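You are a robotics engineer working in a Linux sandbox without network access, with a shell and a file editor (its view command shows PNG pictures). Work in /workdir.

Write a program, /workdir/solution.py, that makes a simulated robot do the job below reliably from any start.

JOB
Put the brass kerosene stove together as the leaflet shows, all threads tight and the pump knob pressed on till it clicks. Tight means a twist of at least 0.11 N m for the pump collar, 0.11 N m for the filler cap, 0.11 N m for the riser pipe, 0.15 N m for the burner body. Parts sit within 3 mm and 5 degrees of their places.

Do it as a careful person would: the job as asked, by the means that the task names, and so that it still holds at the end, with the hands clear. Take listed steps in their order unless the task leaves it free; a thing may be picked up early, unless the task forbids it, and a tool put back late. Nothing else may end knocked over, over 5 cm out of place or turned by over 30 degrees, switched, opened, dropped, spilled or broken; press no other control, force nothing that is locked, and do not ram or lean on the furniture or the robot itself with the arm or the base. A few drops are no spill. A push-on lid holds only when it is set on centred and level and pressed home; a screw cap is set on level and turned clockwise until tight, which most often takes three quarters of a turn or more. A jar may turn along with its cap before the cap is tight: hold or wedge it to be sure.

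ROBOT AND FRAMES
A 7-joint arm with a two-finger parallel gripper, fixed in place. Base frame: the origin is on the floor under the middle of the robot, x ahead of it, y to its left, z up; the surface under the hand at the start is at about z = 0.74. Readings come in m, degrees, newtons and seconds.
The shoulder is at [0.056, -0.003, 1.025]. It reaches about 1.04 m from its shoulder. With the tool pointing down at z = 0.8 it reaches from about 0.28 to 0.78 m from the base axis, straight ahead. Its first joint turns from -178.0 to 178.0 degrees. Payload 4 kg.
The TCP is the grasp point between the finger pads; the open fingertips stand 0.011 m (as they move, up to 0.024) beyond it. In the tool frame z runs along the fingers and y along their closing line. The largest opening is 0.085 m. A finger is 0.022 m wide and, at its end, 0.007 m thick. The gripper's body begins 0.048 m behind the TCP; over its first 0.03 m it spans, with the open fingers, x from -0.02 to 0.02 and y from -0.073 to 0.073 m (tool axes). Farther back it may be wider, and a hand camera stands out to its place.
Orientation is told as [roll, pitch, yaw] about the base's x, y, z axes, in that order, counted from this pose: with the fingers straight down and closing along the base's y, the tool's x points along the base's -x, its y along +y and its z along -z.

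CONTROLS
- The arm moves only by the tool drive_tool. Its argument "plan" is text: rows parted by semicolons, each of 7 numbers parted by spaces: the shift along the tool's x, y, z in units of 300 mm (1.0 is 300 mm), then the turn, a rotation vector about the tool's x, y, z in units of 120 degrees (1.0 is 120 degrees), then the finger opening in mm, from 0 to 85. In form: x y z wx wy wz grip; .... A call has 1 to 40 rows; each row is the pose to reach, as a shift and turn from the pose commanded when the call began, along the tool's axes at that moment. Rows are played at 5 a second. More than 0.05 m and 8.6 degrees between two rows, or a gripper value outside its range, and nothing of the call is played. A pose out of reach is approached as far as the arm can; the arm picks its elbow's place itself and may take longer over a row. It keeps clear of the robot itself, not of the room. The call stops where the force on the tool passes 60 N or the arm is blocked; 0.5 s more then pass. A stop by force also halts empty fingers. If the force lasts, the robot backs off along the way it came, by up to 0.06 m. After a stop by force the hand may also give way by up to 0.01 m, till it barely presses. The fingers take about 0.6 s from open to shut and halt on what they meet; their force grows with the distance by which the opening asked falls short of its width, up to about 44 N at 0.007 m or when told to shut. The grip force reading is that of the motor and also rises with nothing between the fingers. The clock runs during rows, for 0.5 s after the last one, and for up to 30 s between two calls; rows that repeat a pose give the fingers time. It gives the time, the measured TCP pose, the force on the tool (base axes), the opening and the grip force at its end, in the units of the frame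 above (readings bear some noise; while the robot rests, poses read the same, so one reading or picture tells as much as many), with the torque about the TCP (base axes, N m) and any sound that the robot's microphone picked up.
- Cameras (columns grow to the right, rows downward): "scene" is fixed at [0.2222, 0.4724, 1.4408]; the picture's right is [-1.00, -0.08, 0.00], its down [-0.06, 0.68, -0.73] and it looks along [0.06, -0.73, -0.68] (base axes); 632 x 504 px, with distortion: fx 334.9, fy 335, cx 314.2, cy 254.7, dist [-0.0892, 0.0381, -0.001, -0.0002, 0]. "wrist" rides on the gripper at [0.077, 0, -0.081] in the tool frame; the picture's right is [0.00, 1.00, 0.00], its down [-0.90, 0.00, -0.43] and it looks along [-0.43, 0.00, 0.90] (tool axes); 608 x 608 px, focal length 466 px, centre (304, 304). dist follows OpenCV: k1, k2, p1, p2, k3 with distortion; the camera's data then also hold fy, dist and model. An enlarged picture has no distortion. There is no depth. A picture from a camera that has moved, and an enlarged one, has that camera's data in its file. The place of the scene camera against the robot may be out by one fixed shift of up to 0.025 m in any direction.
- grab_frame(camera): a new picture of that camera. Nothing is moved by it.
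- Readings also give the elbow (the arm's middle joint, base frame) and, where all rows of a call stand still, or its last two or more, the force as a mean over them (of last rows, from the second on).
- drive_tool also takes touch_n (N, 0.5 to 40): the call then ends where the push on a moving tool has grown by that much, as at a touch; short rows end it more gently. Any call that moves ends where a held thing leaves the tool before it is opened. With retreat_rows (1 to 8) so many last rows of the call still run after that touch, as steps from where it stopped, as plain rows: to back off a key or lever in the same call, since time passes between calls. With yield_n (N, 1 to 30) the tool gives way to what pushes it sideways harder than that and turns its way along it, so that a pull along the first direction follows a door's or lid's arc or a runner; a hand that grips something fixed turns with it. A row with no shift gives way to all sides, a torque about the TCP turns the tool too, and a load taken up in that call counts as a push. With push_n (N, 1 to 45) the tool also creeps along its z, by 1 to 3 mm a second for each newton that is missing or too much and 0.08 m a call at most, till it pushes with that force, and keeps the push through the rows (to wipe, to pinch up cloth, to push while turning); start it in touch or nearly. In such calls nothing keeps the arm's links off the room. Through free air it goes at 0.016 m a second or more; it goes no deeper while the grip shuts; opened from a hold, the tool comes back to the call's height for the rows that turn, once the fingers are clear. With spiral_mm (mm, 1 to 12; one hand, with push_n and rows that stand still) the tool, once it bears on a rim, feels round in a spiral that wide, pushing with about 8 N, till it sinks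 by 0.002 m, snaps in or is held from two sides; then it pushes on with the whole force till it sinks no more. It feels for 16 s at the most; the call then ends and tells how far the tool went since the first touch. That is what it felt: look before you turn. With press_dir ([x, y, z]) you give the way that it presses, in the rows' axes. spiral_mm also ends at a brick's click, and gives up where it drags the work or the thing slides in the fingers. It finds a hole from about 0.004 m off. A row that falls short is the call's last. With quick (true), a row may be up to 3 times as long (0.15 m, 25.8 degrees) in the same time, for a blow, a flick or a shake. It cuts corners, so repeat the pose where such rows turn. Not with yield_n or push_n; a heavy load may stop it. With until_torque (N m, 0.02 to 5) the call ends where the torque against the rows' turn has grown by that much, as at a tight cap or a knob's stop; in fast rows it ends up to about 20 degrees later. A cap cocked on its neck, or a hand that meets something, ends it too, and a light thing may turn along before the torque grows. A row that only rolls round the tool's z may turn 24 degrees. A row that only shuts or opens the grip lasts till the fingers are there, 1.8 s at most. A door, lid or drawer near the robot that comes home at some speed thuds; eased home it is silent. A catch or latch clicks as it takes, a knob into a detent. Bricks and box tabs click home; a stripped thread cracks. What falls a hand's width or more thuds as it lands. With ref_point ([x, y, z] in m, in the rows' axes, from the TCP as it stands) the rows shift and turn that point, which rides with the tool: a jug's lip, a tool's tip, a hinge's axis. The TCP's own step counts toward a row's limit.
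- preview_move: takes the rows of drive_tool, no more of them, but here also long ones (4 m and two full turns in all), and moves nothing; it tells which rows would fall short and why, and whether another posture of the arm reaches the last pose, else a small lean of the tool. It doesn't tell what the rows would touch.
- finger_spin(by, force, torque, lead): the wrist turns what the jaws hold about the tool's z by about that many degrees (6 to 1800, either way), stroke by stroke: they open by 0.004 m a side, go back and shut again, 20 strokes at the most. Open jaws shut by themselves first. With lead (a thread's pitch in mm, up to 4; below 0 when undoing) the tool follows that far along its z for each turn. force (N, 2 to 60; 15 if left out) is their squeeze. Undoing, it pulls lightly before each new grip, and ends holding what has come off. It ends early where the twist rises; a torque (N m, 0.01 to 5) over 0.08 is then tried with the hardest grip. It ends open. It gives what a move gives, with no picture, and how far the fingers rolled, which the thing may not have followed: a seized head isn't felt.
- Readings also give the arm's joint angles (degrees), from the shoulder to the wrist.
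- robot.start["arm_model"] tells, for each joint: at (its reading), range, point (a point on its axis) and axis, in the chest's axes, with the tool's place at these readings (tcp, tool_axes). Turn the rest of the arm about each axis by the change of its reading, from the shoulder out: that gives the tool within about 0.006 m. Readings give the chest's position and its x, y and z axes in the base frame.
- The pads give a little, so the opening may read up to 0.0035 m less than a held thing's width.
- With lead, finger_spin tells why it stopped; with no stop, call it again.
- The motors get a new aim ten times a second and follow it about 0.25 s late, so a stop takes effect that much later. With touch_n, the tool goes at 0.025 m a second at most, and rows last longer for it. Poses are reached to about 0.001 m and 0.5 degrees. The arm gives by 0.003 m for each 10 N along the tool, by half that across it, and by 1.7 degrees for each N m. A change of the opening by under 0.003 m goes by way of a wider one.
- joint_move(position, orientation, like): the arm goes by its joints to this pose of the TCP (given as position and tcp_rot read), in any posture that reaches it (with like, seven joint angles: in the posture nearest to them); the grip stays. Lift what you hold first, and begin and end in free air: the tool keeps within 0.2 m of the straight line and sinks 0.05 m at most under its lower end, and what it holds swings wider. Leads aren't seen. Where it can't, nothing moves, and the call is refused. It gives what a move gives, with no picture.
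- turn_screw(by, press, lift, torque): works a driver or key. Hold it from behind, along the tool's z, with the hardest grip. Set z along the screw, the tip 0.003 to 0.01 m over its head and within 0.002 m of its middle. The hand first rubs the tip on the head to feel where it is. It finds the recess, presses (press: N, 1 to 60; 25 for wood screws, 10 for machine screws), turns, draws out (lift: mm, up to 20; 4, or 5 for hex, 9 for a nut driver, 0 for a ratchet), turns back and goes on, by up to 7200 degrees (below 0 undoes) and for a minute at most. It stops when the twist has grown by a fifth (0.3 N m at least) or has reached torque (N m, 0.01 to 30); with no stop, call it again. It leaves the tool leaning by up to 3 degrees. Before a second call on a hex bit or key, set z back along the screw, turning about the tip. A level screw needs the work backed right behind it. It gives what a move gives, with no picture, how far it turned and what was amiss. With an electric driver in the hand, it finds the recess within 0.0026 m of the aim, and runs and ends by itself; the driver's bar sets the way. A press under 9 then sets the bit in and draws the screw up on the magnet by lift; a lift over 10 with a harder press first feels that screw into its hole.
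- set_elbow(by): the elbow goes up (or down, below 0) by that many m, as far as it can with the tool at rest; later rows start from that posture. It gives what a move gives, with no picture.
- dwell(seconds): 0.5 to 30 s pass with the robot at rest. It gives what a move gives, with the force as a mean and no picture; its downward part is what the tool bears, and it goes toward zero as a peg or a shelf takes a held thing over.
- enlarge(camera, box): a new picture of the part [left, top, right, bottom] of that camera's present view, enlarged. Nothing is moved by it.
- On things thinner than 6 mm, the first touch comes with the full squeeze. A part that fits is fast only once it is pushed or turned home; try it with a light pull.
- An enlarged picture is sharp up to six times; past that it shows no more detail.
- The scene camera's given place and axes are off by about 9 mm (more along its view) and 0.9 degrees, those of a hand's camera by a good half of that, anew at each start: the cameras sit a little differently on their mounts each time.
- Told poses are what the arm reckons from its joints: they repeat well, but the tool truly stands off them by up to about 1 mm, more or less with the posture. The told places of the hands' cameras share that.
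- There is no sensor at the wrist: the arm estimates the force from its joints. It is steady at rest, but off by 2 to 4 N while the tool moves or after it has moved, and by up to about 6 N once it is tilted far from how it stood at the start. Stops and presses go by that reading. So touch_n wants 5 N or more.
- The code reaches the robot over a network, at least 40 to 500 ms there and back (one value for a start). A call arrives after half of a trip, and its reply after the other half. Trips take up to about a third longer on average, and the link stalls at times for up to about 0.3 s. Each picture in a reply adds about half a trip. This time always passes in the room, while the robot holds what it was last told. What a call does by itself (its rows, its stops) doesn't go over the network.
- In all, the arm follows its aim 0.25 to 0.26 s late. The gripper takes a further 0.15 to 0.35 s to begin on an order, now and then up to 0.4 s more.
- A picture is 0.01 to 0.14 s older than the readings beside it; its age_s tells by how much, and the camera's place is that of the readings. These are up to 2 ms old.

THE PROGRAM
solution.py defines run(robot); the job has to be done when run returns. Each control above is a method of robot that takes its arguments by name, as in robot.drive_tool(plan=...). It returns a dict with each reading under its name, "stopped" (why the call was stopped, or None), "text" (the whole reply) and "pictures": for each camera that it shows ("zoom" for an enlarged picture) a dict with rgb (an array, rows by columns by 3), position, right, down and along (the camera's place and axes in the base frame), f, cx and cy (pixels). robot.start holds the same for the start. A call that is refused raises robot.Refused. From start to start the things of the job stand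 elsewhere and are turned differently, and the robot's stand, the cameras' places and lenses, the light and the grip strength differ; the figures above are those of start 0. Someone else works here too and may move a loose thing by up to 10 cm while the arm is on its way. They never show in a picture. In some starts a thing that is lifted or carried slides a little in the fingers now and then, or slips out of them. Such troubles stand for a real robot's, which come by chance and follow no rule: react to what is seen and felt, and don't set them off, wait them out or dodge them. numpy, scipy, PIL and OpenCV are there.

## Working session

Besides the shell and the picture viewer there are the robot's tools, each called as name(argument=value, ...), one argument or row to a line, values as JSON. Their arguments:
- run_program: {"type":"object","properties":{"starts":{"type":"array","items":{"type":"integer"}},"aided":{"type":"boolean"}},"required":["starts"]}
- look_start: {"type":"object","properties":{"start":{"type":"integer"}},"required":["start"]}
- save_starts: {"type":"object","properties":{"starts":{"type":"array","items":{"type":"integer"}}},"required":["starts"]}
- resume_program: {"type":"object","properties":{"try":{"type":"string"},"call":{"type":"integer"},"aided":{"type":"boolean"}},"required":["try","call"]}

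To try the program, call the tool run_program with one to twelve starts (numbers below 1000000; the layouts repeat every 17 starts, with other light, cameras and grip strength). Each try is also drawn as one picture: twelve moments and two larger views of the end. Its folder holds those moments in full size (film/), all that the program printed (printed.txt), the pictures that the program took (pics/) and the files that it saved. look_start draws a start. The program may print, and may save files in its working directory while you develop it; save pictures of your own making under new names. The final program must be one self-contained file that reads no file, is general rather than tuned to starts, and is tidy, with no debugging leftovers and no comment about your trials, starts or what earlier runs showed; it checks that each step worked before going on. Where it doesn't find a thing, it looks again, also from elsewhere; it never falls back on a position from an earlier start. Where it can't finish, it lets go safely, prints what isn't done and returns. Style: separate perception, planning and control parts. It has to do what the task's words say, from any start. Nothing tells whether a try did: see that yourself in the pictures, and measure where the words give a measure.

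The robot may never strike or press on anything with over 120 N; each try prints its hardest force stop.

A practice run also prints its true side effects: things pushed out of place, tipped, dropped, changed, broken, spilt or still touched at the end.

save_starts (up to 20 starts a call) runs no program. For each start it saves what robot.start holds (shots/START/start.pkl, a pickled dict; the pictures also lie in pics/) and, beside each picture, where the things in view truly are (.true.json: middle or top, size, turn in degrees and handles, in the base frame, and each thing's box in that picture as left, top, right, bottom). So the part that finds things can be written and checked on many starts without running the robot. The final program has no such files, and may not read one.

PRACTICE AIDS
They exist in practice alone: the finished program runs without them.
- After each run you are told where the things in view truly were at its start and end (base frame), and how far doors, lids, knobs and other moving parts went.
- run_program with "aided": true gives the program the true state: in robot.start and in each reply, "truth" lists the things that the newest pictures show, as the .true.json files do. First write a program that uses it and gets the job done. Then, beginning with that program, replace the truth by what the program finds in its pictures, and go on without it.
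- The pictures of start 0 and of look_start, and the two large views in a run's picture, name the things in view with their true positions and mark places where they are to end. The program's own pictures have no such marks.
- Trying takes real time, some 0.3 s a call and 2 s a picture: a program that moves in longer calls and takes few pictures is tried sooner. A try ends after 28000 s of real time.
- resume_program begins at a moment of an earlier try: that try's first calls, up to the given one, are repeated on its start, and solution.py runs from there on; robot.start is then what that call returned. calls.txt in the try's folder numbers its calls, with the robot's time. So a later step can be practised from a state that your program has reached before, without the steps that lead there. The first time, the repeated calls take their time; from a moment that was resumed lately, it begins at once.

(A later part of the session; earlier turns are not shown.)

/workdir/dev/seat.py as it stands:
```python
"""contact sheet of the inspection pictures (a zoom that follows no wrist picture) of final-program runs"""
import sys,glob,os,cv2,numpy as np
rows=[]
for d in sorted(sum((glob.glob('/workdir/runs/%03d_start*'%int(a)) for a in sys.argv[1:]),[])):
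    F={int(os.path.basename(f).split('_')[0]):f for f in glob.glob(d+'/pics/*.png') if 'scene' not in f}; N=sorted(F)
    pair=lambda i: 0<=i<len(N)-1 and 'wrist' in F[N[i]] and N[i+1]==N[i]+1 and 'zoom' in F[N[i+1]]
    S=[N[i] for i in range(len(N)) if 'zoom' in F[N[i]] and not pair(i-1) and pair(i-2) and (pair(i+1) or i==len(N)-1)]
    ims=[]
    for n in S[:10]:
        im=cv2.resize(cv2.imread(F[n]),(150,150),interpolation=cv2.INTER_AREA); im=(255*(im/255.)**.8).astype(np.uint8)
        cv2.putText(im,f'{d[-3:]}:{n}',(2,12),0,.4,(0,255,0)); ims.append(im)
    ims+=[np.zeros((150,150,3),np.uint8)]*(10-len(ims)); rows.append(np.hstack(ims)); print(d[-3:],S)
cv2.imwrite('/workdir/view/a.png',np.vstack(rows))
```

View /workdir/view/a.png

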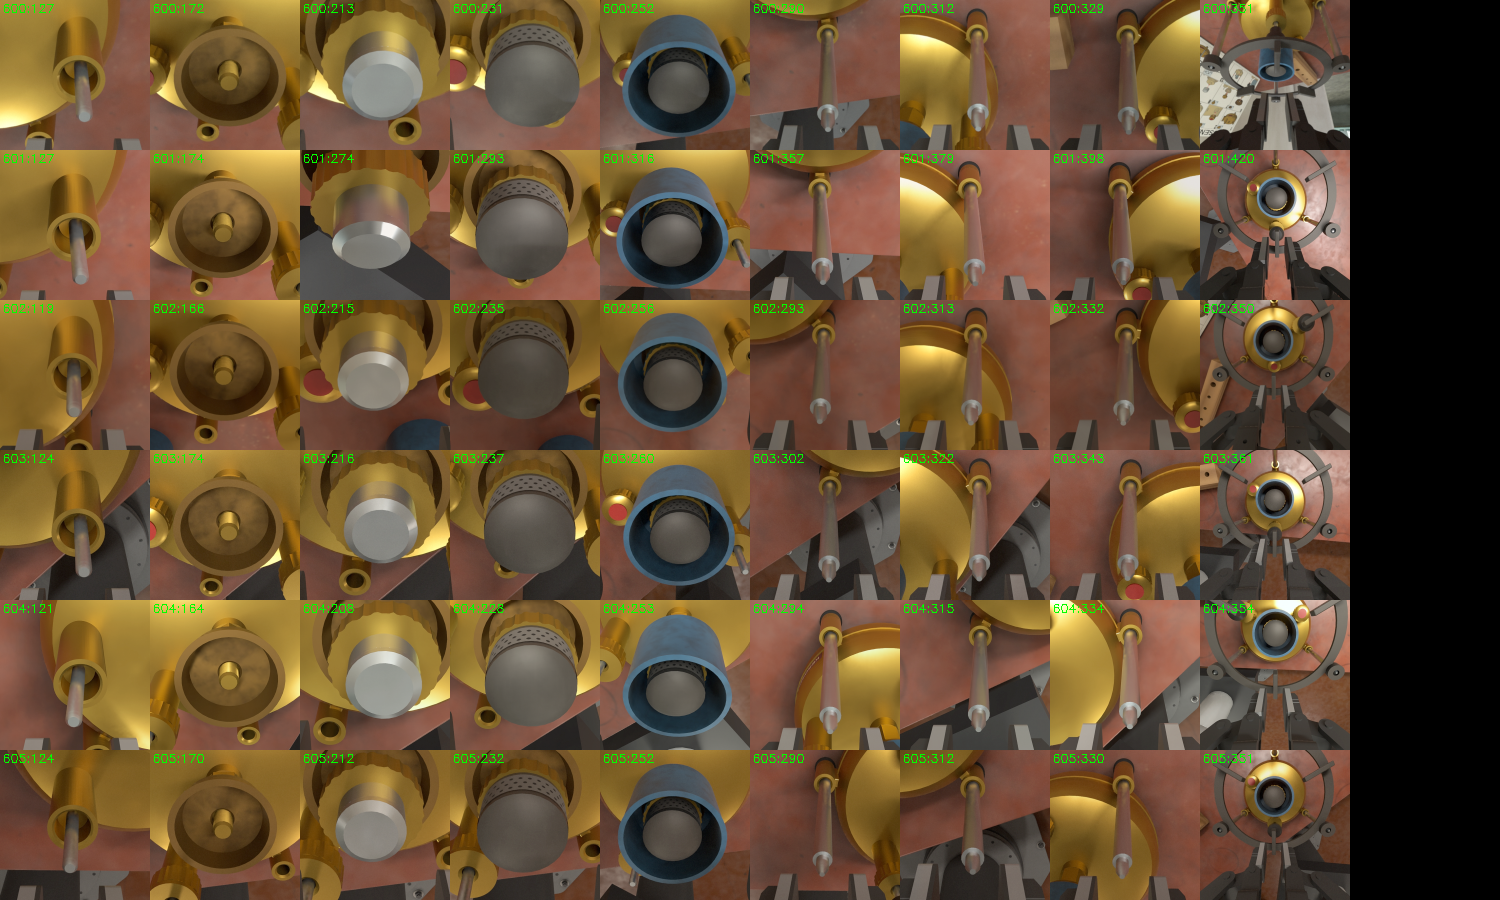

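run_program(
  starts=[606,607,608,609,610,611],
)

```text
start 606: the program ran to its end; ended at 925 s after 328 calls; force stops 0; side effects: none; picture: runs/054_start606/film.png
truly, at the start (base frame, m): stove tank middle [0.456, -0.128, 0.803], turned 116.0 degrees; pump rod middle [0.437, 0.107, 0.79], turned -96.0 degrees; spirit cup middle [0.37, -0.314, 0.747], turned 157.0 degrees; burner thimble middle [0.463, -0.362, 0.748], turned -133.0 degrees; flame cap middle [0.315, 0.075, 0.752], turned -163.0 degrees; wind shield middle [0.585, 0.092, 0.765], turned 177.0 degrees; stove leg middle [0.441, 0.152, 0.835], turned -96.0 degrees; stove leg middle [0.446, 0.197, 0.835], turned -96.0 degrees; stove leg middle [0.451, 0.242, 0.835], turned -96.0 degrees; pan ring middle [0.611, -0.476, 0.75], turned -3.0 degrees; filler cap middle [0.304, -0.414, 0.75], turned 28.0 degrees; riser pipe middle [0.432, 0.063, 0.809], turned -96.0 degrees; pump collar middle [0.451, -0.528, 0.748], turned -140.0 degrees; burner body middle [0.553, -0.297, 0.761], turned 13.0 degrees; pump knob middle [0.286, -0.132, 0.753], turned 175.0 degrees; peg block middle [0.441, 0.152, 0.764], turned 84.0 degrees
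truly, at the end (base frame, m): stove tank middle [0.456, -0.128, 0.803], turned 115.0 degrees; spirit cup middle [0.446, -0.134, 0.867], turned 162.0 degrees; flame cap middle [0.447, -0.134, 0.908], turned 161.0 degrees; wind shield middle [0.446, -0.134, 0.895], turned 152.0 degrees; stove leg middle [0.53, -0.094, 0.851], turned -135.0 degrees; stove leg middle [0.368, -0.08, 0.851], turned -129.0 degrees; stove leg middle [0.438, -0.227, 0.851], turned -165.0 degrees; pan ring middle [0.455, -0.129, 0.937], turned 115.0 degrees; filler cap middle [0.493, -0.166, 0.826], turned 64.0 degrees; riser pipe middle [0.446, -0.133, 0.844], turned -134.0 degrees; pump collar middle [0.45, -0.076, 0.863], turned -105.0 degrees; burner body middle [0.446, -0.133, 0.885], turned -1.0 degrees; pump knob middle [0.45, -0.075, 0.9], turned 140.0 degrees; peg block middle [0.441, 0.152, 0.764], turned 84.0 degrees
The stove is put together.

start 607: the program ran to its end; ended at 1151 s after 391 calls; force stops 0; side effects: none; picture: runs/054_start607/film.png
truly, at the start (base frame, m): stove tank middle [0.483, -0.287, 0.803], turned 0.0 degrees; pump rod middle [0.51, -0.079, 0.79], turned -124.0 degrees; wind shield middle [0.391, -0.065, 0.765], turned 126.0 degrees; stove leg middle [0.536, -0.041, 0.835], turned -124.0 degrees; stove leg middle [0.561, -0.004, 0.835], turned -124.0 degrees; stove leg middle [0.586, 0.033, 0.835], turned -124.0 degrees; pan ring middle [0.612, -0.599, 0.75], turned -117.0 degrees; riser pipe middle [0.485, -0.116, 0.809], turned -124.0 degrees; pump collar middle [0.547, -0.433, 0.748], turned 125.0 degrees; peg block middle [0.536, -0.041, 0.764], turned 56.0 degrees; leaflet middle [0.765, -0.217, 0.873], turned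 -98.0 degrees
truly, at the end (base frame, m): stove tank middle [0.484, -0.287, 0.803], turned 0.0 degrees; spirit cup middle [0.484, -0.276, 0.867], turned 109.0 degrees; flame cap middle [0.484, -0.276, 0.908], turned 50.0 degrees; wind shield middle [0.484, -0.276, 0.895], turned 107.0 degrees; stove leg middle [0.483, -0.37, 0.851], turned -160.0 degrees; stove leg middle [0.565, -0.229, 0.851], turned -140.0 degrees; stove leg middle [0.402, -0.229, 0.851], turned -160.0 degrees; pan ring middle [0.475, -0.271, 0.937], turned -120.0 degrees; pump collar middle [0.534, -0.305, 0.863], turned 135.0 degrees; burner body middle [0.484, -0.276, 0.885], turned 27.0 degrees; pump knob middle [0.535, -0.306, 0.9], turned -25.0 degrees; leaflet middle [0.765, -0.217, 0.873], turned -98.0 degrees; peg block middle [0.536, -0.041, 0.764], turned 56.0 degrees
Trouble with the burner body: it slipped from the fingers.
Trouble with the burner body: it slipped from the fingers.
The stove is put together.

start 608: the program ran to its end; ended at 995 s after 318 calls; force stops 0; side effects: none; picture: runs/054_start608/film.png
truly, at the start (base frame, m): stove tank middle [0.555, 0.426, 0.803], turned -139.0 degrees; pump rod middle [0.368, 0.53, 0.79], turned -53.0 degrees; spirit cup middle [0.586, 0.237, 0.747], turned 16.0 degrees; burner thimble middle [0.494, 0.26, 0.748], turned 56.0 degrees; flame cap middle [0.461, 0.579, 0.752], turned -4.0 degrees; wind shield middle [0.351, 0.37, 0.765], turned 68.0 degrees; stove leg middle [0.341, 0.566, 0.835], turned -53.0 degrees; stove leg middle [0.314, 0.602, 0.835], turned -53.0 degrees; stove leg middle [0.287, 0.638, 0.835], turned -53.0 degrees; pan ring middle [0.788, 0.193, 0.75], turned -38.0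 degrees; filler cap middle [0.686, 0.297, 0.75], turned 41.0 degrees; riser pipe middle [0.395, 0.494, 0.809], turned -53.0 degrees; pump collar middle [0.422, 0.319, 0.748], turned 31.0 degrees; burner body middle [0.627, 0.025, 0.761], turned 92.0 degrees; pump knob middle [0.558, 0.083, 0.753], turned 66.0 degrees
truly, at the end (base frame, m): stove tank middle [0.554, 0.426, 0.803], turned -139.0 degrees; pump rod middle [0.505, 0.406, 0.853], turned -100.0 degrees; spirit cup middle [0.562, 0.418, 0.867], turned 37.0 degrees; flame cap middle [0.562, 0.417, 0.908], turned -23.0 degrees; wind shield middle [0.562, 0.417, 0.895], turned 59.0 degrees; stove leg middle [0.5, 0.488, 0.851], turned -69.0 degrees; stove leg middle [0.532, 0.328, 0.851], turned -89.0 degrees; stove leg middle [0.654, 0.435, 0.851], turned -79.0 degrees; pan ring middle [0.559, 0.408, 0.937], turned -19.0 degrees; filler cap middle [0.581, 0.472, 0.826], turned 52.0 degrees; riser pipe middle [0.562, 0.417, 0.844], turned -79.0 degrees; pump collar middle [0.505, 0.406, 0.863], turned 62.0 degrees; burner body middle [0.562, 0.417, 0.885], turned 111.0 degrees; pump knob middle [0.504, 0.406, 0.9], turned 97.0 degrees; leaflet middle [0.608, 0.685, 0.873], turned -47.0 degrees; peg block middle [0.341, 0.566, 0.764], turned 127.0 degrees
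The stove is put together.

start 609: the program ran to its end; ended at 958 s after 312 calls; force stops 0; side effects: none; picture: runs/054_start609/film.png
truly, at the start (base frame, m): stove tank middle [0.496, 0.223, 0.803], turned 141.0 degrees; pump rod middle [0.406, 0.446, 0.79], turned -57.0 degrees; spirit cup middle [0.731, 0.271, 0.747], turned -152.0 degrees; burner thimble middle [0.652, -0.046, 0.748], turned 124.0 degrees; flame cap middle [0.363, 0.303, 0.752], turned 91.0 degrees; wind shield middle [0.285, 0.391, 0.765], turned -144.0 degrees; stove leg middle [0.381, 0.483, 0.835], turned -57.0 degrees; stove leg middle [0.357, 0.521, 0.835], turned -57.0 degrees; stove leg middle [0.332, 0.559, 0.835], turned -57.0 degrees; pan ring middle [0.871, 0.119, 0.75], turned 160.0 degrees; filler cap middle [0.794, -0.048, 0.75], turned -119.0 degrees; riser pipe middle [0.43, 0.408, 0.809], turned -57.0 degrees; pump collar middle [0.623, 0.294, 0.748], turned 172.0 degrees; burner body middle [0.698, -0.091, 0.761], turned -58.0 degrees; pump knob middle [0.531, 0.049, 0.753], turned 0.0 degrees; peg block middle [0.381, 0.483, 0.764], turned 123.0 degrees
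truly, at the end (base frame, m): stove tank middle [0.496, 0.222, 0.803], turned 141.0 degrees; spirit cup middle [0.49, 0.214, 0.867], turned -110.0 degrees; flame cap middle [0.49, 0.213, 0.908], turned 72.0 degrees; wind shield middle [0.49, 0.214, 0.895], turned -173.0 degrees; stove leg middle [0.548, 0.287, 0.851], turned -89.0 degrees; stove leg middle [0.396, 0.228, 0.851], turned -88.0 degrees; stove leg middle [0.523, 0.126, 0.851], turned -109.0 degrees; pan ring middle [0.496, 0.221, 0.937], turned 142.0 degrees; filler cap middle [0.547, 0.205, 0.826], turned -94.0 degrees; riser pipe middle [0.489, 0.213, 0.844], turned -88.0 degrees; pump collar middle [0.468, 0.267, 0.863], turned 178.0 degrees; burner body middle [0.489, 0.213, 0.885], turned -44.0 degrees; pump knob middle [0.468, 0.268, 0.9], turned 81.0 degrees; leaflet middle [0.662, 0.554, 0.873], turned -46.0 degrees; peg block middle [0.381, 0.483, 0.764], turned 123.0 degrees
The stove is put together.

start 610: the program ran to its end; ended at 1183 s after 406 calls; force stops 0; side effects: none; picture: runs/054_start610/film.png
truly, at the start (base frame, m): stove tank middle [0.457, 0.2, 0.803], turned 25.0 degrees; pump rod middle [0.369, 0.43, 0.79], turned -47.0 degrees; spirit cup middle [0.517, 0.391, 0.747], turned -172.0 degrees; burner thimble middle [0.64, 0.03, 0.748], turned 49.0 degrees; flame cap middle [0.424, 0.511, 0.752], turned 107.0 degrees; wind shield middle [0.242, 0.288, 0.765], turned -43.0 degrees; stove leg middle [0.338, 0.462, 0.835], turned -47.0 degrees; stove leg middle [0.307, 0.495, 0.835], turned -47.0 degrees; stove leg middle [0.276, 0.528, 0.835], turned -47.0 degrees; pan ring middle [0.828, 0.121, 0.75], turned -111.0 degrees; filler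 cap middle [0.705, -0.122, 0.75], turned -83.0 degrees; riser pipe middle [0.4, 0.397, 0.809], turned -47.0 degrees; pump collar middle [0.553, 0.0, 0.748], turned 25.0 degrees; burner body middle [0.562, -0.072, 0.761], turned 138.0 degrees; pump knob middle [0.78, -0.07, 0.753], turned -100.0 degrees; peg block middle [0.338, 0.462, 0.764], turned 133.0 degrees
truly, at the end (base frame, m): stove tank middle [0.457, 0.2, 0.803], turned 25.0 degrees; spirit cup middle [0.453, 0.21, 0.867], turned 173.0 degrees; flame cap middle [0.453, 0.21, 0.908], turned 82.0 degrees; wind shield middle [0.453, 0.21, 0.895], turned -76.0 degrees; stove leg middle [0.492, 0.125, 0.851], turned -85.0 degrees; stove leg middle [0.506, 0.287, 0.851], turned -90.0 degrees; stove leg middle [0.358, 0.218, 0.851], turned -74.0 degrees; pan ring middle [0.443, 0.212, 0.937], turned -95.0 degrees; filler cap middle [0.419, 0.162, 0.826], turned -44.0 degrees; riser pipe middle [0.452, 0.21, 0.844], turned -94.0 degrees; pump collar middle [0.51, 0.205, 0.863], turned 53.0 degrees; burner body middle [0.452, 0.21, 0.885], turned -90.0 degrees; pump knob middle [0.511, 0.205, 0.9], turned -65.0 degrees; peg block middle [0.337, 0.462, 0.764], turned 133.0 degrees
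Trouble with the burner body: it slipped from the fingers.
Trouble with the pan ring: it slipped from the fingers.
The stove is put together.

start 611: the program ran to its end; ended at 910 s after 325 calls; force stops 0; side effects: none; picture: runs/054_start611/film.png
truly, at the start (base frame, m): stove tank middle [0.503, 0.215, 0.803], turned -138.0 degrees; pump rod middle [0.413, 0.4, 0.79], turned -26.0 degrees; spirit cup middle [0.618, 0.021, 0.747], turned 91.0 degrees; burner thimble middle [0.662, -0.134, 0.748], turned -140.0 degrees; flame cap middle [0.363, 0.15, 0.752], turned -135.0 degrees; wind shield middle [0.31, 0.266, 0.765], turned 136.0 degrees; stove leg middle [0.372, 0.42, 0.835], turned -26.0 degrees; stove leg middle [0.332, 0.44, 0.835], turned -26.0 degrees; stove leg middle [0.292, 0.46, 0.835], turned -26.0 degrees; pan ring middle [0.878, 0.111, 0.75], turned 123.0 degrees; filler cap middle [0.429, 0.071, 0.75], turned 100.0 degrees; riser pipe middle [0.453, 0.38, 0.809], turned -26.0 degrees; pump collar middle [0.631, 0.151, 0.748], turned 36.0 degrees; burner body middle [0.519, -0.034, 0.761], turned -86.0 degrees; pump knob middle [0.678, 0.256, 0.753], turned 74.0 degrees
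truly, at the end (base frame, m): stove tank middle [0.502, 0.215, 0.803], turned -138.0 degrees; spirit cup middle [0.51, 0.206, 0.867], turned 115.0 degrees; flame cap middle [0.51, 0.206, 0.908], turned -114.0 degrees; wind shield middle [0.51, 0.206, 0.895], turned 104.0 degrees; stove leg middle [0.447, 0.276, 0.851], turned -44.0 degrees; stove leg middle [0.481, 0.117, 0.851], turned -68.0 degrees; stove leg middle [0.602, 0.226, 0.851], turned -68.0 degrees; pan ring middle [0.52, 0.209, 0.937], turned 102.0 degrees; filler cap middle [0.528, 0.262, 0.826], turned 131.0 degrees; pump collar middle [0.453, 0.194, 0.863], turned 70.0 degrees; burner body middle [0.51, 0.206, 0.885], turned -83.0 degrees; pump knob middle [0.452, 0.194, 0.9], turned 76.0 degrees; peg block middle [0.372, 0.42, 0.764], turned 154.0 degrees; leaflet middle [0.72, 0.454, 0.873], turned -40.0 degrees
The stove is put together.
```

```bash
cd /workdir && timeout 100 python3 dev/seat.py 54
```

```text
606 [125, 172, 217, 237, 262, 302, 324, 343, 362]
607 [125, 188, 294, 312, 331, 370, 388, 408, 428]
608 [170, 216, 234, 255, 293, 314, 336, 354]
609 [121, 165, 209, 228, 250, 288, 310, 328, 347]
610 [126, 173, 280, 298, 325, 362, 384, 402, 446]
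611 [127, 170, 216, 234, 257, 296, 319, 339, 358]
```

View /workdir/view/a.png

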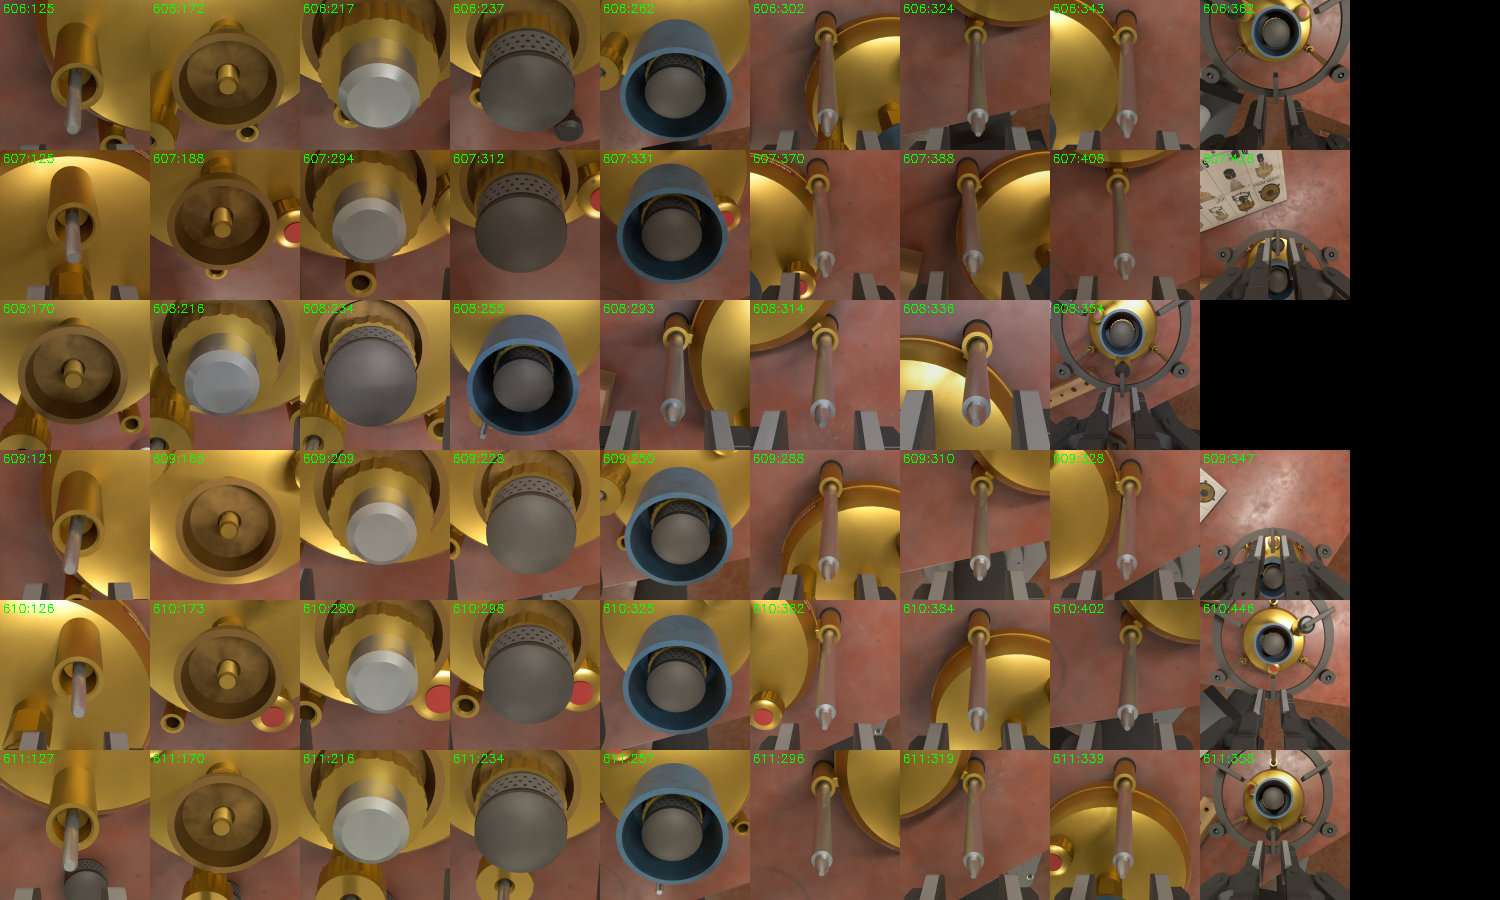

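View /workdir/runs/054_start607/film.png

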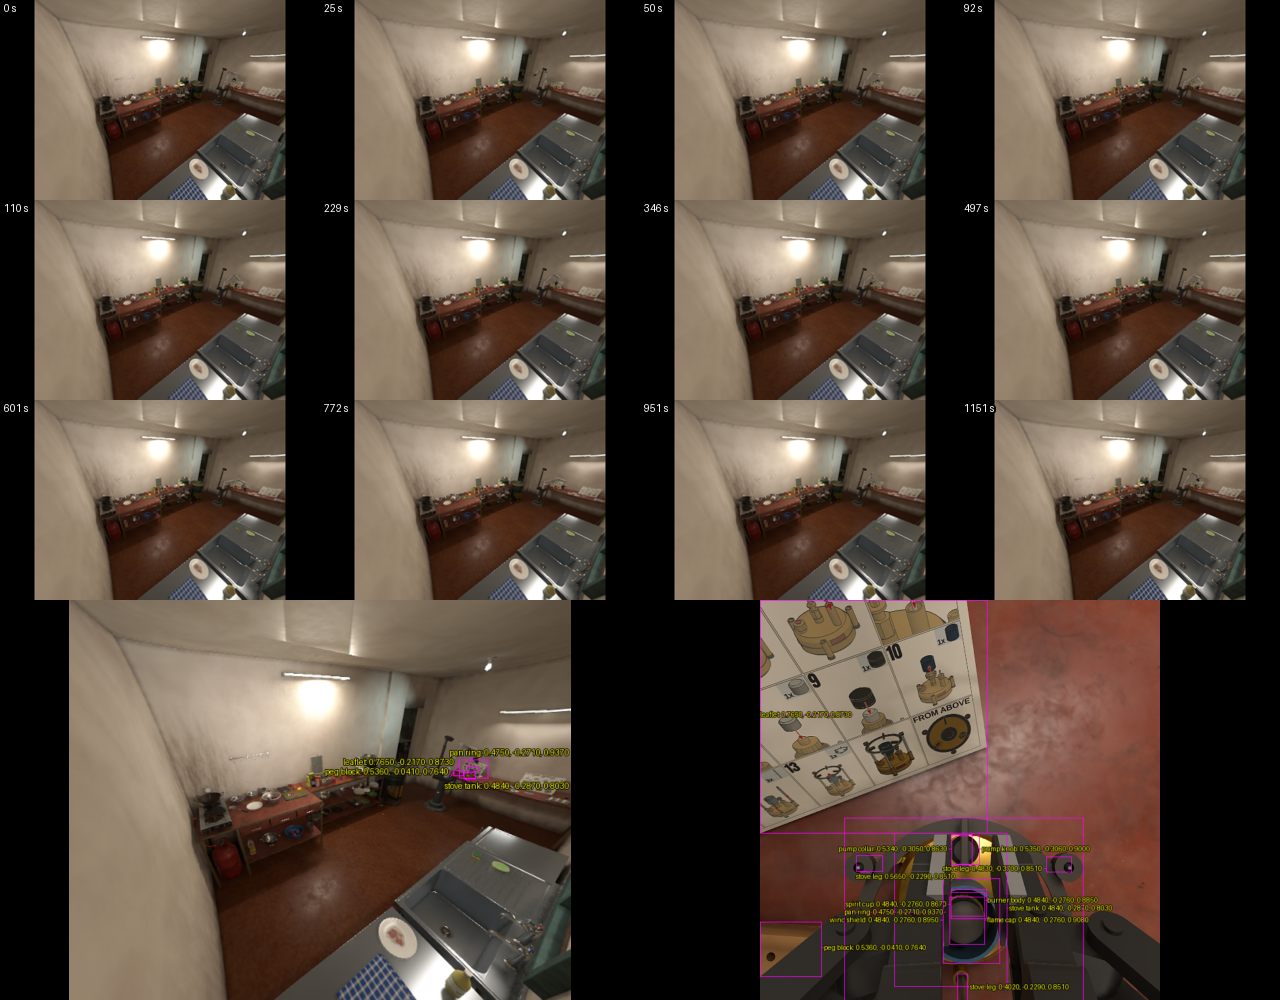

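run_program(
  starts=[612,613,614,615,616,617],
)

```text
start 612: the program ran to its end; ended at 1024 s after 320 calls; force stops 0; side effects: none; picture: runs/055_start612/film.png
truly, at the start (base frame, m): stove tank middle [0.318, -0.063, 0.803], turned 176.0 degrees; pump rod middle [0.429, 0.131, 0.79], turned -89.0 degrees; spirit cup middle [0.375, -0.29, 0.747], turned 86.0 degrees; burner thimble middle [0.28, -0.415, 0.748], turned -143.0 degrees; flame cap middle [0.527, 0.177, 0.752], turned 168.0 degrees; wind shield middle [0.285, 0.165, 0.765], turned -163.0 degrees; stove leg middle [0.428, 0.176, 0.835], turned -89.0 degrees; stove leg middle [0.427, 0.221, 0.835], turned -89.0 degrees; stove leg middle [0.426, 0.266, 0.835], turned -89.0 degrees; pan ring middle [0.611, -0.411, 0.75], turned 50.0 degrees; filler cap middle [0.306, -0.208, 0.75], turned 53.0 degrees; riser pipe middle [0.429, 0.086, 0.809], turned -89.0 degrees; pump collar middle [0.393, -0.212, 0.748], turned 27.0 degrees; burner body middle [0.547, -0.168, 0.761], turned -3.0 degrees; pump knob middle [0.421, -0.457, 0.753], turned 16.0 degrees; leaflet middle [0.729, -0.013, 0.873], turned -92.0 degrees
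truly, at the end (base frame, m): stove tank middle [0.318, -0.063, 0.803], turned 177.0 degrees; pump rod middle [0.268, -0.042, 0.853], turned -154.0 degrees; spirit cup middle [0.317, -0.074, 0.867], turned 113.0 degrees; flame cap middle [0.317, -0.074, 0.908], turned 135.0 degrees; wind shield middle [0.317, -0.074, 0.895], turned 143.0 degrees; stove leg middle [0.322, 0.02, 0.851], turned -113.0 degrees; stove leg middle [0.233, -0.116, 0.851], turned -153.0 degrees; stove leg middle [0.395, -0.125, 0.851], turned -143.0 degrees; pan ring middle [0.326, -0.079, 0.937], turned 57.0 degrees; filler cap middle [0.369, -0.048, 0.826], turned 100.0 degrees; riser pipe middle [0.317, -0.074, 0.844], turned -133.0 degrees; pump collar middle [0.268, -0.042, 0.863], turned 44.0 degrees; burner body middle [0.317, -0.074, 0.885], turned -23.0 degrees; pump knob middle [0.268, -0.042, 0.9], turned 53.0 degrees; peg block middle [0.428, 0.176, 0.764], turned 91.0 degrees
The stove is put together.

start 613: the program ran to its end; ended at 968 s after 316 calls; force stops 0; side effects: none; picture: runs/055_start613/film.png
truly, at the start (base frame, m): stove tank middle [0.505, 0.186, 0.803], turned -49.0 degrees; pump rod middle [0.422, 0.379, 0.79], turned -18.0 degrees; spirit cup middle [0.698, 0.139, 0.747], turned -117.0 degrees; burner thimble middle [0.677, 0.042, 0.748], turned 29.0 degrees; flame cap middle [0.364, 0.239, 0.752], turned 64.0 degrees; wind shield middle [0.205, 0.38, 0.765], turned 41.0 degrees; stove leg middle [0.38, 0.393, 0.835], turned -18.0 degrees; stove leg middle [0.337, 0.407, 0.835], turned -18.0 degrees; stove leg middle [0.294, 0.421, 0.835], turned -18.0 degrees; pan ring middle [0.909, 0.088, 0.75], turned 12.0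 degrees; filler cap middle [0.543, -0.016, 0.75], turned 78.0 degrees; riser pipe middle [0.465, 0.366, 0.809], turned -18.0 degrees; pump collar middle [0.585, -0.077, 0.748], turned 69.0 degrees; burner body middle [0.721, -0.017, 0.761], turned -19.0 degrees; pump knob middle [0.373, 0.101, 0.753], turned -139.0 degrees; peg block middle [0.38, 0.393, 0.764], turned 162.0 degrees
truly, at the end (base frame, m): stove tank middle [0.505, 0.186, 0.803], turned -49.0 degrees; spirit cup middle [0.513, 0.193, 0.867], turned -74.0 degrees; flame cap middle [0.514, 0.193, 0.908], turned 46.0 degrees; wind shield middle [0.514, 0.194, 0.895], turned -8.0 degrees; stove leg middle [0.442, 0.132, 0.851], turned -39.0 degrees; stove leg middle [0.602, 0.162, 0.851], turned -54.0 degrees; stove leg middle [0.495, 0.285, 0.851], turned -49.0 degrees; pan ring middle [0.506, 0.187, 0.937], turned -49.0 degrees; filler cap middle [0.458, 0.212, 0.826], turned 107.0 degrees; pump collar middle [0.524, 0.136, 0.863], turned 103.0 degrees; burner body middle [0.513, 0.193, 0.885], turned -18.0 degrees; pump knob middle [0.524, 0.135, 0.9], turned -89.0 degrees; peg block middle [0.379, 0.393, 0.764], turned 162.0 degrees; leaflet middle [0.677, 0.483, 0.873], turned -43.0 degrees
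The stove is put together.

start 614: the program ran to its end; ended at 895 s after 309 calls; force stops 0; side effects: none; picture: runs/055_start614/film.png
truly, at the start (base frame, m): stove tank middle [0.564, 0.142, 0.803], turned 99.0 degrees; pump rod middle [0.443, 0.35, 0.79], turned -39.0 degrees; spirit cup middle [0.737, -0.129, 0.747], turned -131.0 degrees; burner thimble middle [0.72, -0.024, 0.748], turned -58.0 degrees; flame cap middle [0.34, 0.212, 0.752], turned 168.0 degrees; wind shield middle [0.415, 0.53, 0.765], turned -35.0 degrees; stove leg middle [0.408, 0.378, 0.835], turned -39.0 degrees; stove leg middle [0.373, 0.406, 0.835], turned -39.0 degrees; stove leg middle [0.338, 0.434, 0.835], turned -39.0 degrees; pan ring middle [0.882, 0.023, 0.75], turned -59.0 degrees; filler cap middle [0.664, -0.07, 0.75], turned 12.0 degrees; riser pipe middle [0.478, 0.321, 0.809], turned -39.0 degrees; pump collar middle [0.39, 0.26, 0.748], turned 92.0 degrees; burner body middle [0.799, 0.176, 0.761], turned -48.0 degrees; pump knob middle [0.794, -0.225, 0.753], turned 142.0 degrees; peg block middle [0.408, 0.378, 0.764], turned 141.0 degrees
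truly, at the end (base frame, m): stove tank middle [0.564, 0.143, 0.803], turned 99.0 degrees; spirit cup middle [0.553, 0.141, 0.867], turned -100.0 degrees; flame cap middle [0.552, 0.141, 0.908], turned 147.0 degrees; wind shield middle [0.553, 0.141, 0.895], turned -80.0 degrees; stove leg middle [0.645, 0.156, 0.851], turned -71.0 degrees; stove leg middle [0.493, 0.214, 0.851], turned -61.0 degrees; stove leg middle [0.519, 0.053, 0.851], turned -93.0 degrees; pan ring middle [0.549, 0.131, 0.937], turned -21.0 degrees; filler cap middle [0.589, 0.096, 0.826], turned 32.0 degrees; riser pipe middle [0.552, 0.141, 0.844], turned -39.0 degrees; pump collar middle [0.573, 0.195, 0.863], turned 71.0 degrees; burner body middle [0.552, 0.141, 0.885], turned -59.0 degrees; pump knob middle [0.574, 0.196, 0.9], turned -148.0 degrees; peg block middle [0.407, 0.377, 0.764], turned 141.0 degrees
The stove is put together.

start 615: the program ran to its end; ended at 1039 s after 317 calls; force stops 0; side effects: none; picture: runs/055_start615/film.png
truly, at the start (base frame, m): stove tank middle [0.504, -0.101, 0.803], turned 39.0 degrees; pump rod middle [0.475, 0.141, 0.79], turned -96.0 degrees; spirit cup middle [0.419, -0.284, 0.747], turned -80.0 degrees; burner thimble middle [0.316, -0.185, 0.748], turned 3.0 degrees; flame cap middle [0.556, 0.185, 0.752], turned 128.0 degrees; wind shield middle [0.38, 0.273, 0.765], turned -85.0 degrees; stove leg middle [0.479, 0.185, 0.835], turned -96.0 degrees; stove leg middle [0.484, 0.23, 0.835], turned -96.0 degrees; stove leg middle [0.489, 0.275, 0.835], turned -96.0 degrees; pan ring middle [0.644, -0.427, 0.75], turned 163.0 degrees; filler cap middle [0.34, -0.333, 0.75], turned 55.0 degrees;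 riser pipe middle [0.47, 0.096, 0.809], turned -96.0 degrees; pump collar middle [0.42, -0.371, 0.748], turned 126.0 degrees; burner body middle [0.346, -0.435, 0.761], turned 173.0 degrees; pump knob middle [0.28, -0.034, 0.753], turned -12.0 degrees
truly, at the end (base frame, m): stove tank middle [0.504, -0.101, 0.803], turned 39.0 degrees; spirit cup middle [0.497, -0.093, 0.867], turned -54.0 degrees; flame cap middle [0.497, -0.092, 0.908], turned 96.0 degrees; wind shield middle [0.497, -0.093, 0.895], turned -135.0 degrees; stove leg middle [0.556, -0.165, 0.851], turned -141.0 degrees; stove leg middle [0.531, -0.004, 0.851], turned -121.0 degrees; stove leg middle [0.404, -0.107, 0.851], turned -152.0 degrees; pan ring middle [0.501, -0.083, 0.937], turned 159.0 degrees; filler cap middle [0.476, -0.147, 0.826], turned 85.0 degrees; riser pipe middle [0.497, -0.092, 0.844], turned -130.0 degrees; pump collar middle [0.554, -0.083, 0.863], turned 165.0 degrees; burner body middle [0.497, -0.092, 0.885], turned -159.0 degrees; pump knob middle [0.555, -0.084, 0.9], turned -14.0 degrees; peg block middle [0.479, 0.185, 0.764], turned 84.0 degrees; leaflet middle [0.775, 0.046, 0.873], turned -84.0 degrees
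The stove is put together.

start 616: the program ran to its end; ended at 1211 s after 380 calls; force stops 0; side effects: none; picture: runs/055_start616/film.png
truly, at the start (base frame, m): stove tank middle [0.558, 0.236, 0.803], turned 141.0 degrees; pump rod middle [0.424, 0.383, 0.79], turned -57.0 degrees; spirit cup middle [0.531, 0.041, 0.747], turned -28.0 degrees; burner thimble middle [0.892, 0.043, 0.748], turned 52.0 degrees; flame cap middle [0.228, 0.472, 0.752], turned 152.0 degrees; wind shield middle [0.291, 0.329, 0.765], turned 73.0 degrees; stove leg middle [0.399, 0.421, 0.835], turned -57.0 degrees; stove leg middle [0.375, 0.459, 0.835], turned -57.0 degrees; stove leg middle [0.35, 0.496, 0.835], turned -57.0 degrees; pan ring middle [0.802, 0.161, 0.75], turned 132.0 degrees; filler cap middle [0.633, 0.397, 0.75], turned -102.0 degrees; riser pipe middle [0.449, 0.346, 0.809], turned -57.0 degrees; pump collar middle [0.709, -0.064, 0.748], turned 126.0 degrees; burner body middle [0.644, -0.001, 0.761], turned 111.0 degrees; pump knob middle [0.607, 0.082, 0.753], turned -133.0 degrees; peg block middle [0.399, 0.421, 0.764], turned 123.0 degrees
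truly, at the end (base frame, m): stove tank middle [0.558, 0.236, 0.803], turned 141.0 degrees; spirit cup middle [0.551, 0.227, 0.867], turned 33.0 degrees; flame cap middle [0.552, 0.227, 0.908], turned 102.0 degrees; wind shield middle [0.552, 0.227, 0.895], turned 44.0 degrees; stove leg middle [0.61, 0.3, 0.851], turned -70.0 degrees; stove leg middle [0.458, 0.241, 0.851], turned -95.0 degrees; stove leg middle [0.585, 0.139, 0.851], turned -108.0 degrees; pan ring middle [0.558, 0.234, 0.937], turned 141.0 degrees; filler cap middle [0.609, 0.218, 0.826], turned -109.0 degrees; pump collar middle [0.53, 0.281, 0.863], turned 76.0 degrees; burner body middle [0.551, 0.227, 0.885], turned 106.0 degrees; pump knob middle [0.53, 0.282, 0.9], turned -32.0 degrees; peg block middle [0.399, 0.421, 0.764], turned 123.0 degrees
Trouble with the pump collar: it slipped from the fingers.
Trouble with the pump collar: the fingers met something on their way to the pump collar.
The stove is put together.

start 617: the program ran to its end; ended at 915 s after 313 calls; force stops 0; side effects: none; picture: runs/055_start617/film.png
truly, at the start (base frame, m): stove tank middle [0.476, 0.278, 0.803], turned -45.0 degrees; pump rod middle [0.356, 0.455, 0.79], turned -39.0 degrees; spirit cup middle [0.498, 0.478, 0.747], turned 156.0 degrees; burner thimble middle [0.574, 0.153, 0.748], turned -63.0 degrees; flame cap middle [0.4, 0.567, 0.752], turned 126.0 degrees; wind shield middle [0.242, 0.428, 0.765], turned -175.0 degrees; stove leg middle [0.321, 0.483, 0.835], turned -39.0 degrees; stove leg middle [0.286, 0.512, 0.835], turned -39.0 degrees; stove leg middle [0.252, 0.541, 0.835], turned -39.0 degrees; pan ring middle [0.867, 0.206, 0.75], turned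 -45.0 degrees; filler cap middle [0.441, 0.129, 0.75], turned 166.0 degrees; riser pipe middle [0.391, 0.426, 0.809], turned -39.0 degrees; pump collar middle [0.324, 0.348, 0.748], turned 129.0 degrees; burner body middle [0.642, 0.362, 0.761], turned -122.0 degrees; pump knob middle [0.642, 0.017, 0.753], turned -40.0 degrees
truly, at the end (base frame, m): stove tank middle [0.476, 0.278, 0.803], turned -45.0 degrees; pump rod middle [0.5, 0.229, 0.853], turned -116.0 degrees; flame cap middle [0.485, 0.286, 0.908], turned 101.0 degrees; wind shield middle [0.485, 0.286, 0.895], turned 129.0 degrees; stove leg middle [0.418, 0.219, 0.851], turned -65.0 degrees; stove leg middle [0.575, 0.261, 0.851], turned -75.0 degrees; stove leg middle [0.46, 0.377, 0.851], turned -64.0 degrees; pan ring middle [0.494, 0.284, 0.937], turned 75.0 degrees; filler cap middle [0.428, 0.301, 0.826], turned -177.0 degrees; pump collar middle [0.499, 0.23, 0.863], turned 106.0 degrees; burner body middle [0.484, 0.286, 0.885], turned -141.0 degrees; pump knob middle [0.5, 0.229, 0.9], turned 36.0 degrees; peg block middle [0.321, 0.483, 0.764], turned 141.0 degrees
The stove is put together.
```

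```bash
cd /workdir && timeout 100 python3 dev/seat.py 55 && cp view/a.png view/b.png && timeout 100 python3 - <<'E'
import glob,os,cv2,numpy as np
F=sorted(f for f in glob.glob('runs/055_start616/pics/*.png') if 120<int(os.path.basename(f)[:3])<225)
ims=[]
for f in F[:35]:
    im=cv2.resize(cv2.imread(f),(200,200),interpolation=cv2.INTER_AREA); cv2.putText(im,os.path.basename(f)[:5],(2,12),0,.4,(0,255,0)); ims.append(im)
ims+=[ims[0]*0]*(-len(ims)%7)
cv2.imwrite('view/a.png',np.vstack([np.hstack(ims[i:i+7]) for i in range(0,len(ims),7)]))
E
```

```text
612 [122, 170, 211, 232, 256, 298, 319, 339, 356]
613 [124, 170, 214, 233, 255, 295, 314, 333, 352]
614 [118, 162, 203, 224, 245, 283, 304, 322, 341]
615 [126, 171, 214, 232, 254, 296, 317, 336, 354]
616 [125, 243, 286, 305, 326, 365, 385, 404]
617 [122, 165, 205, 223, 245, 286, 306, 326, 346]
```

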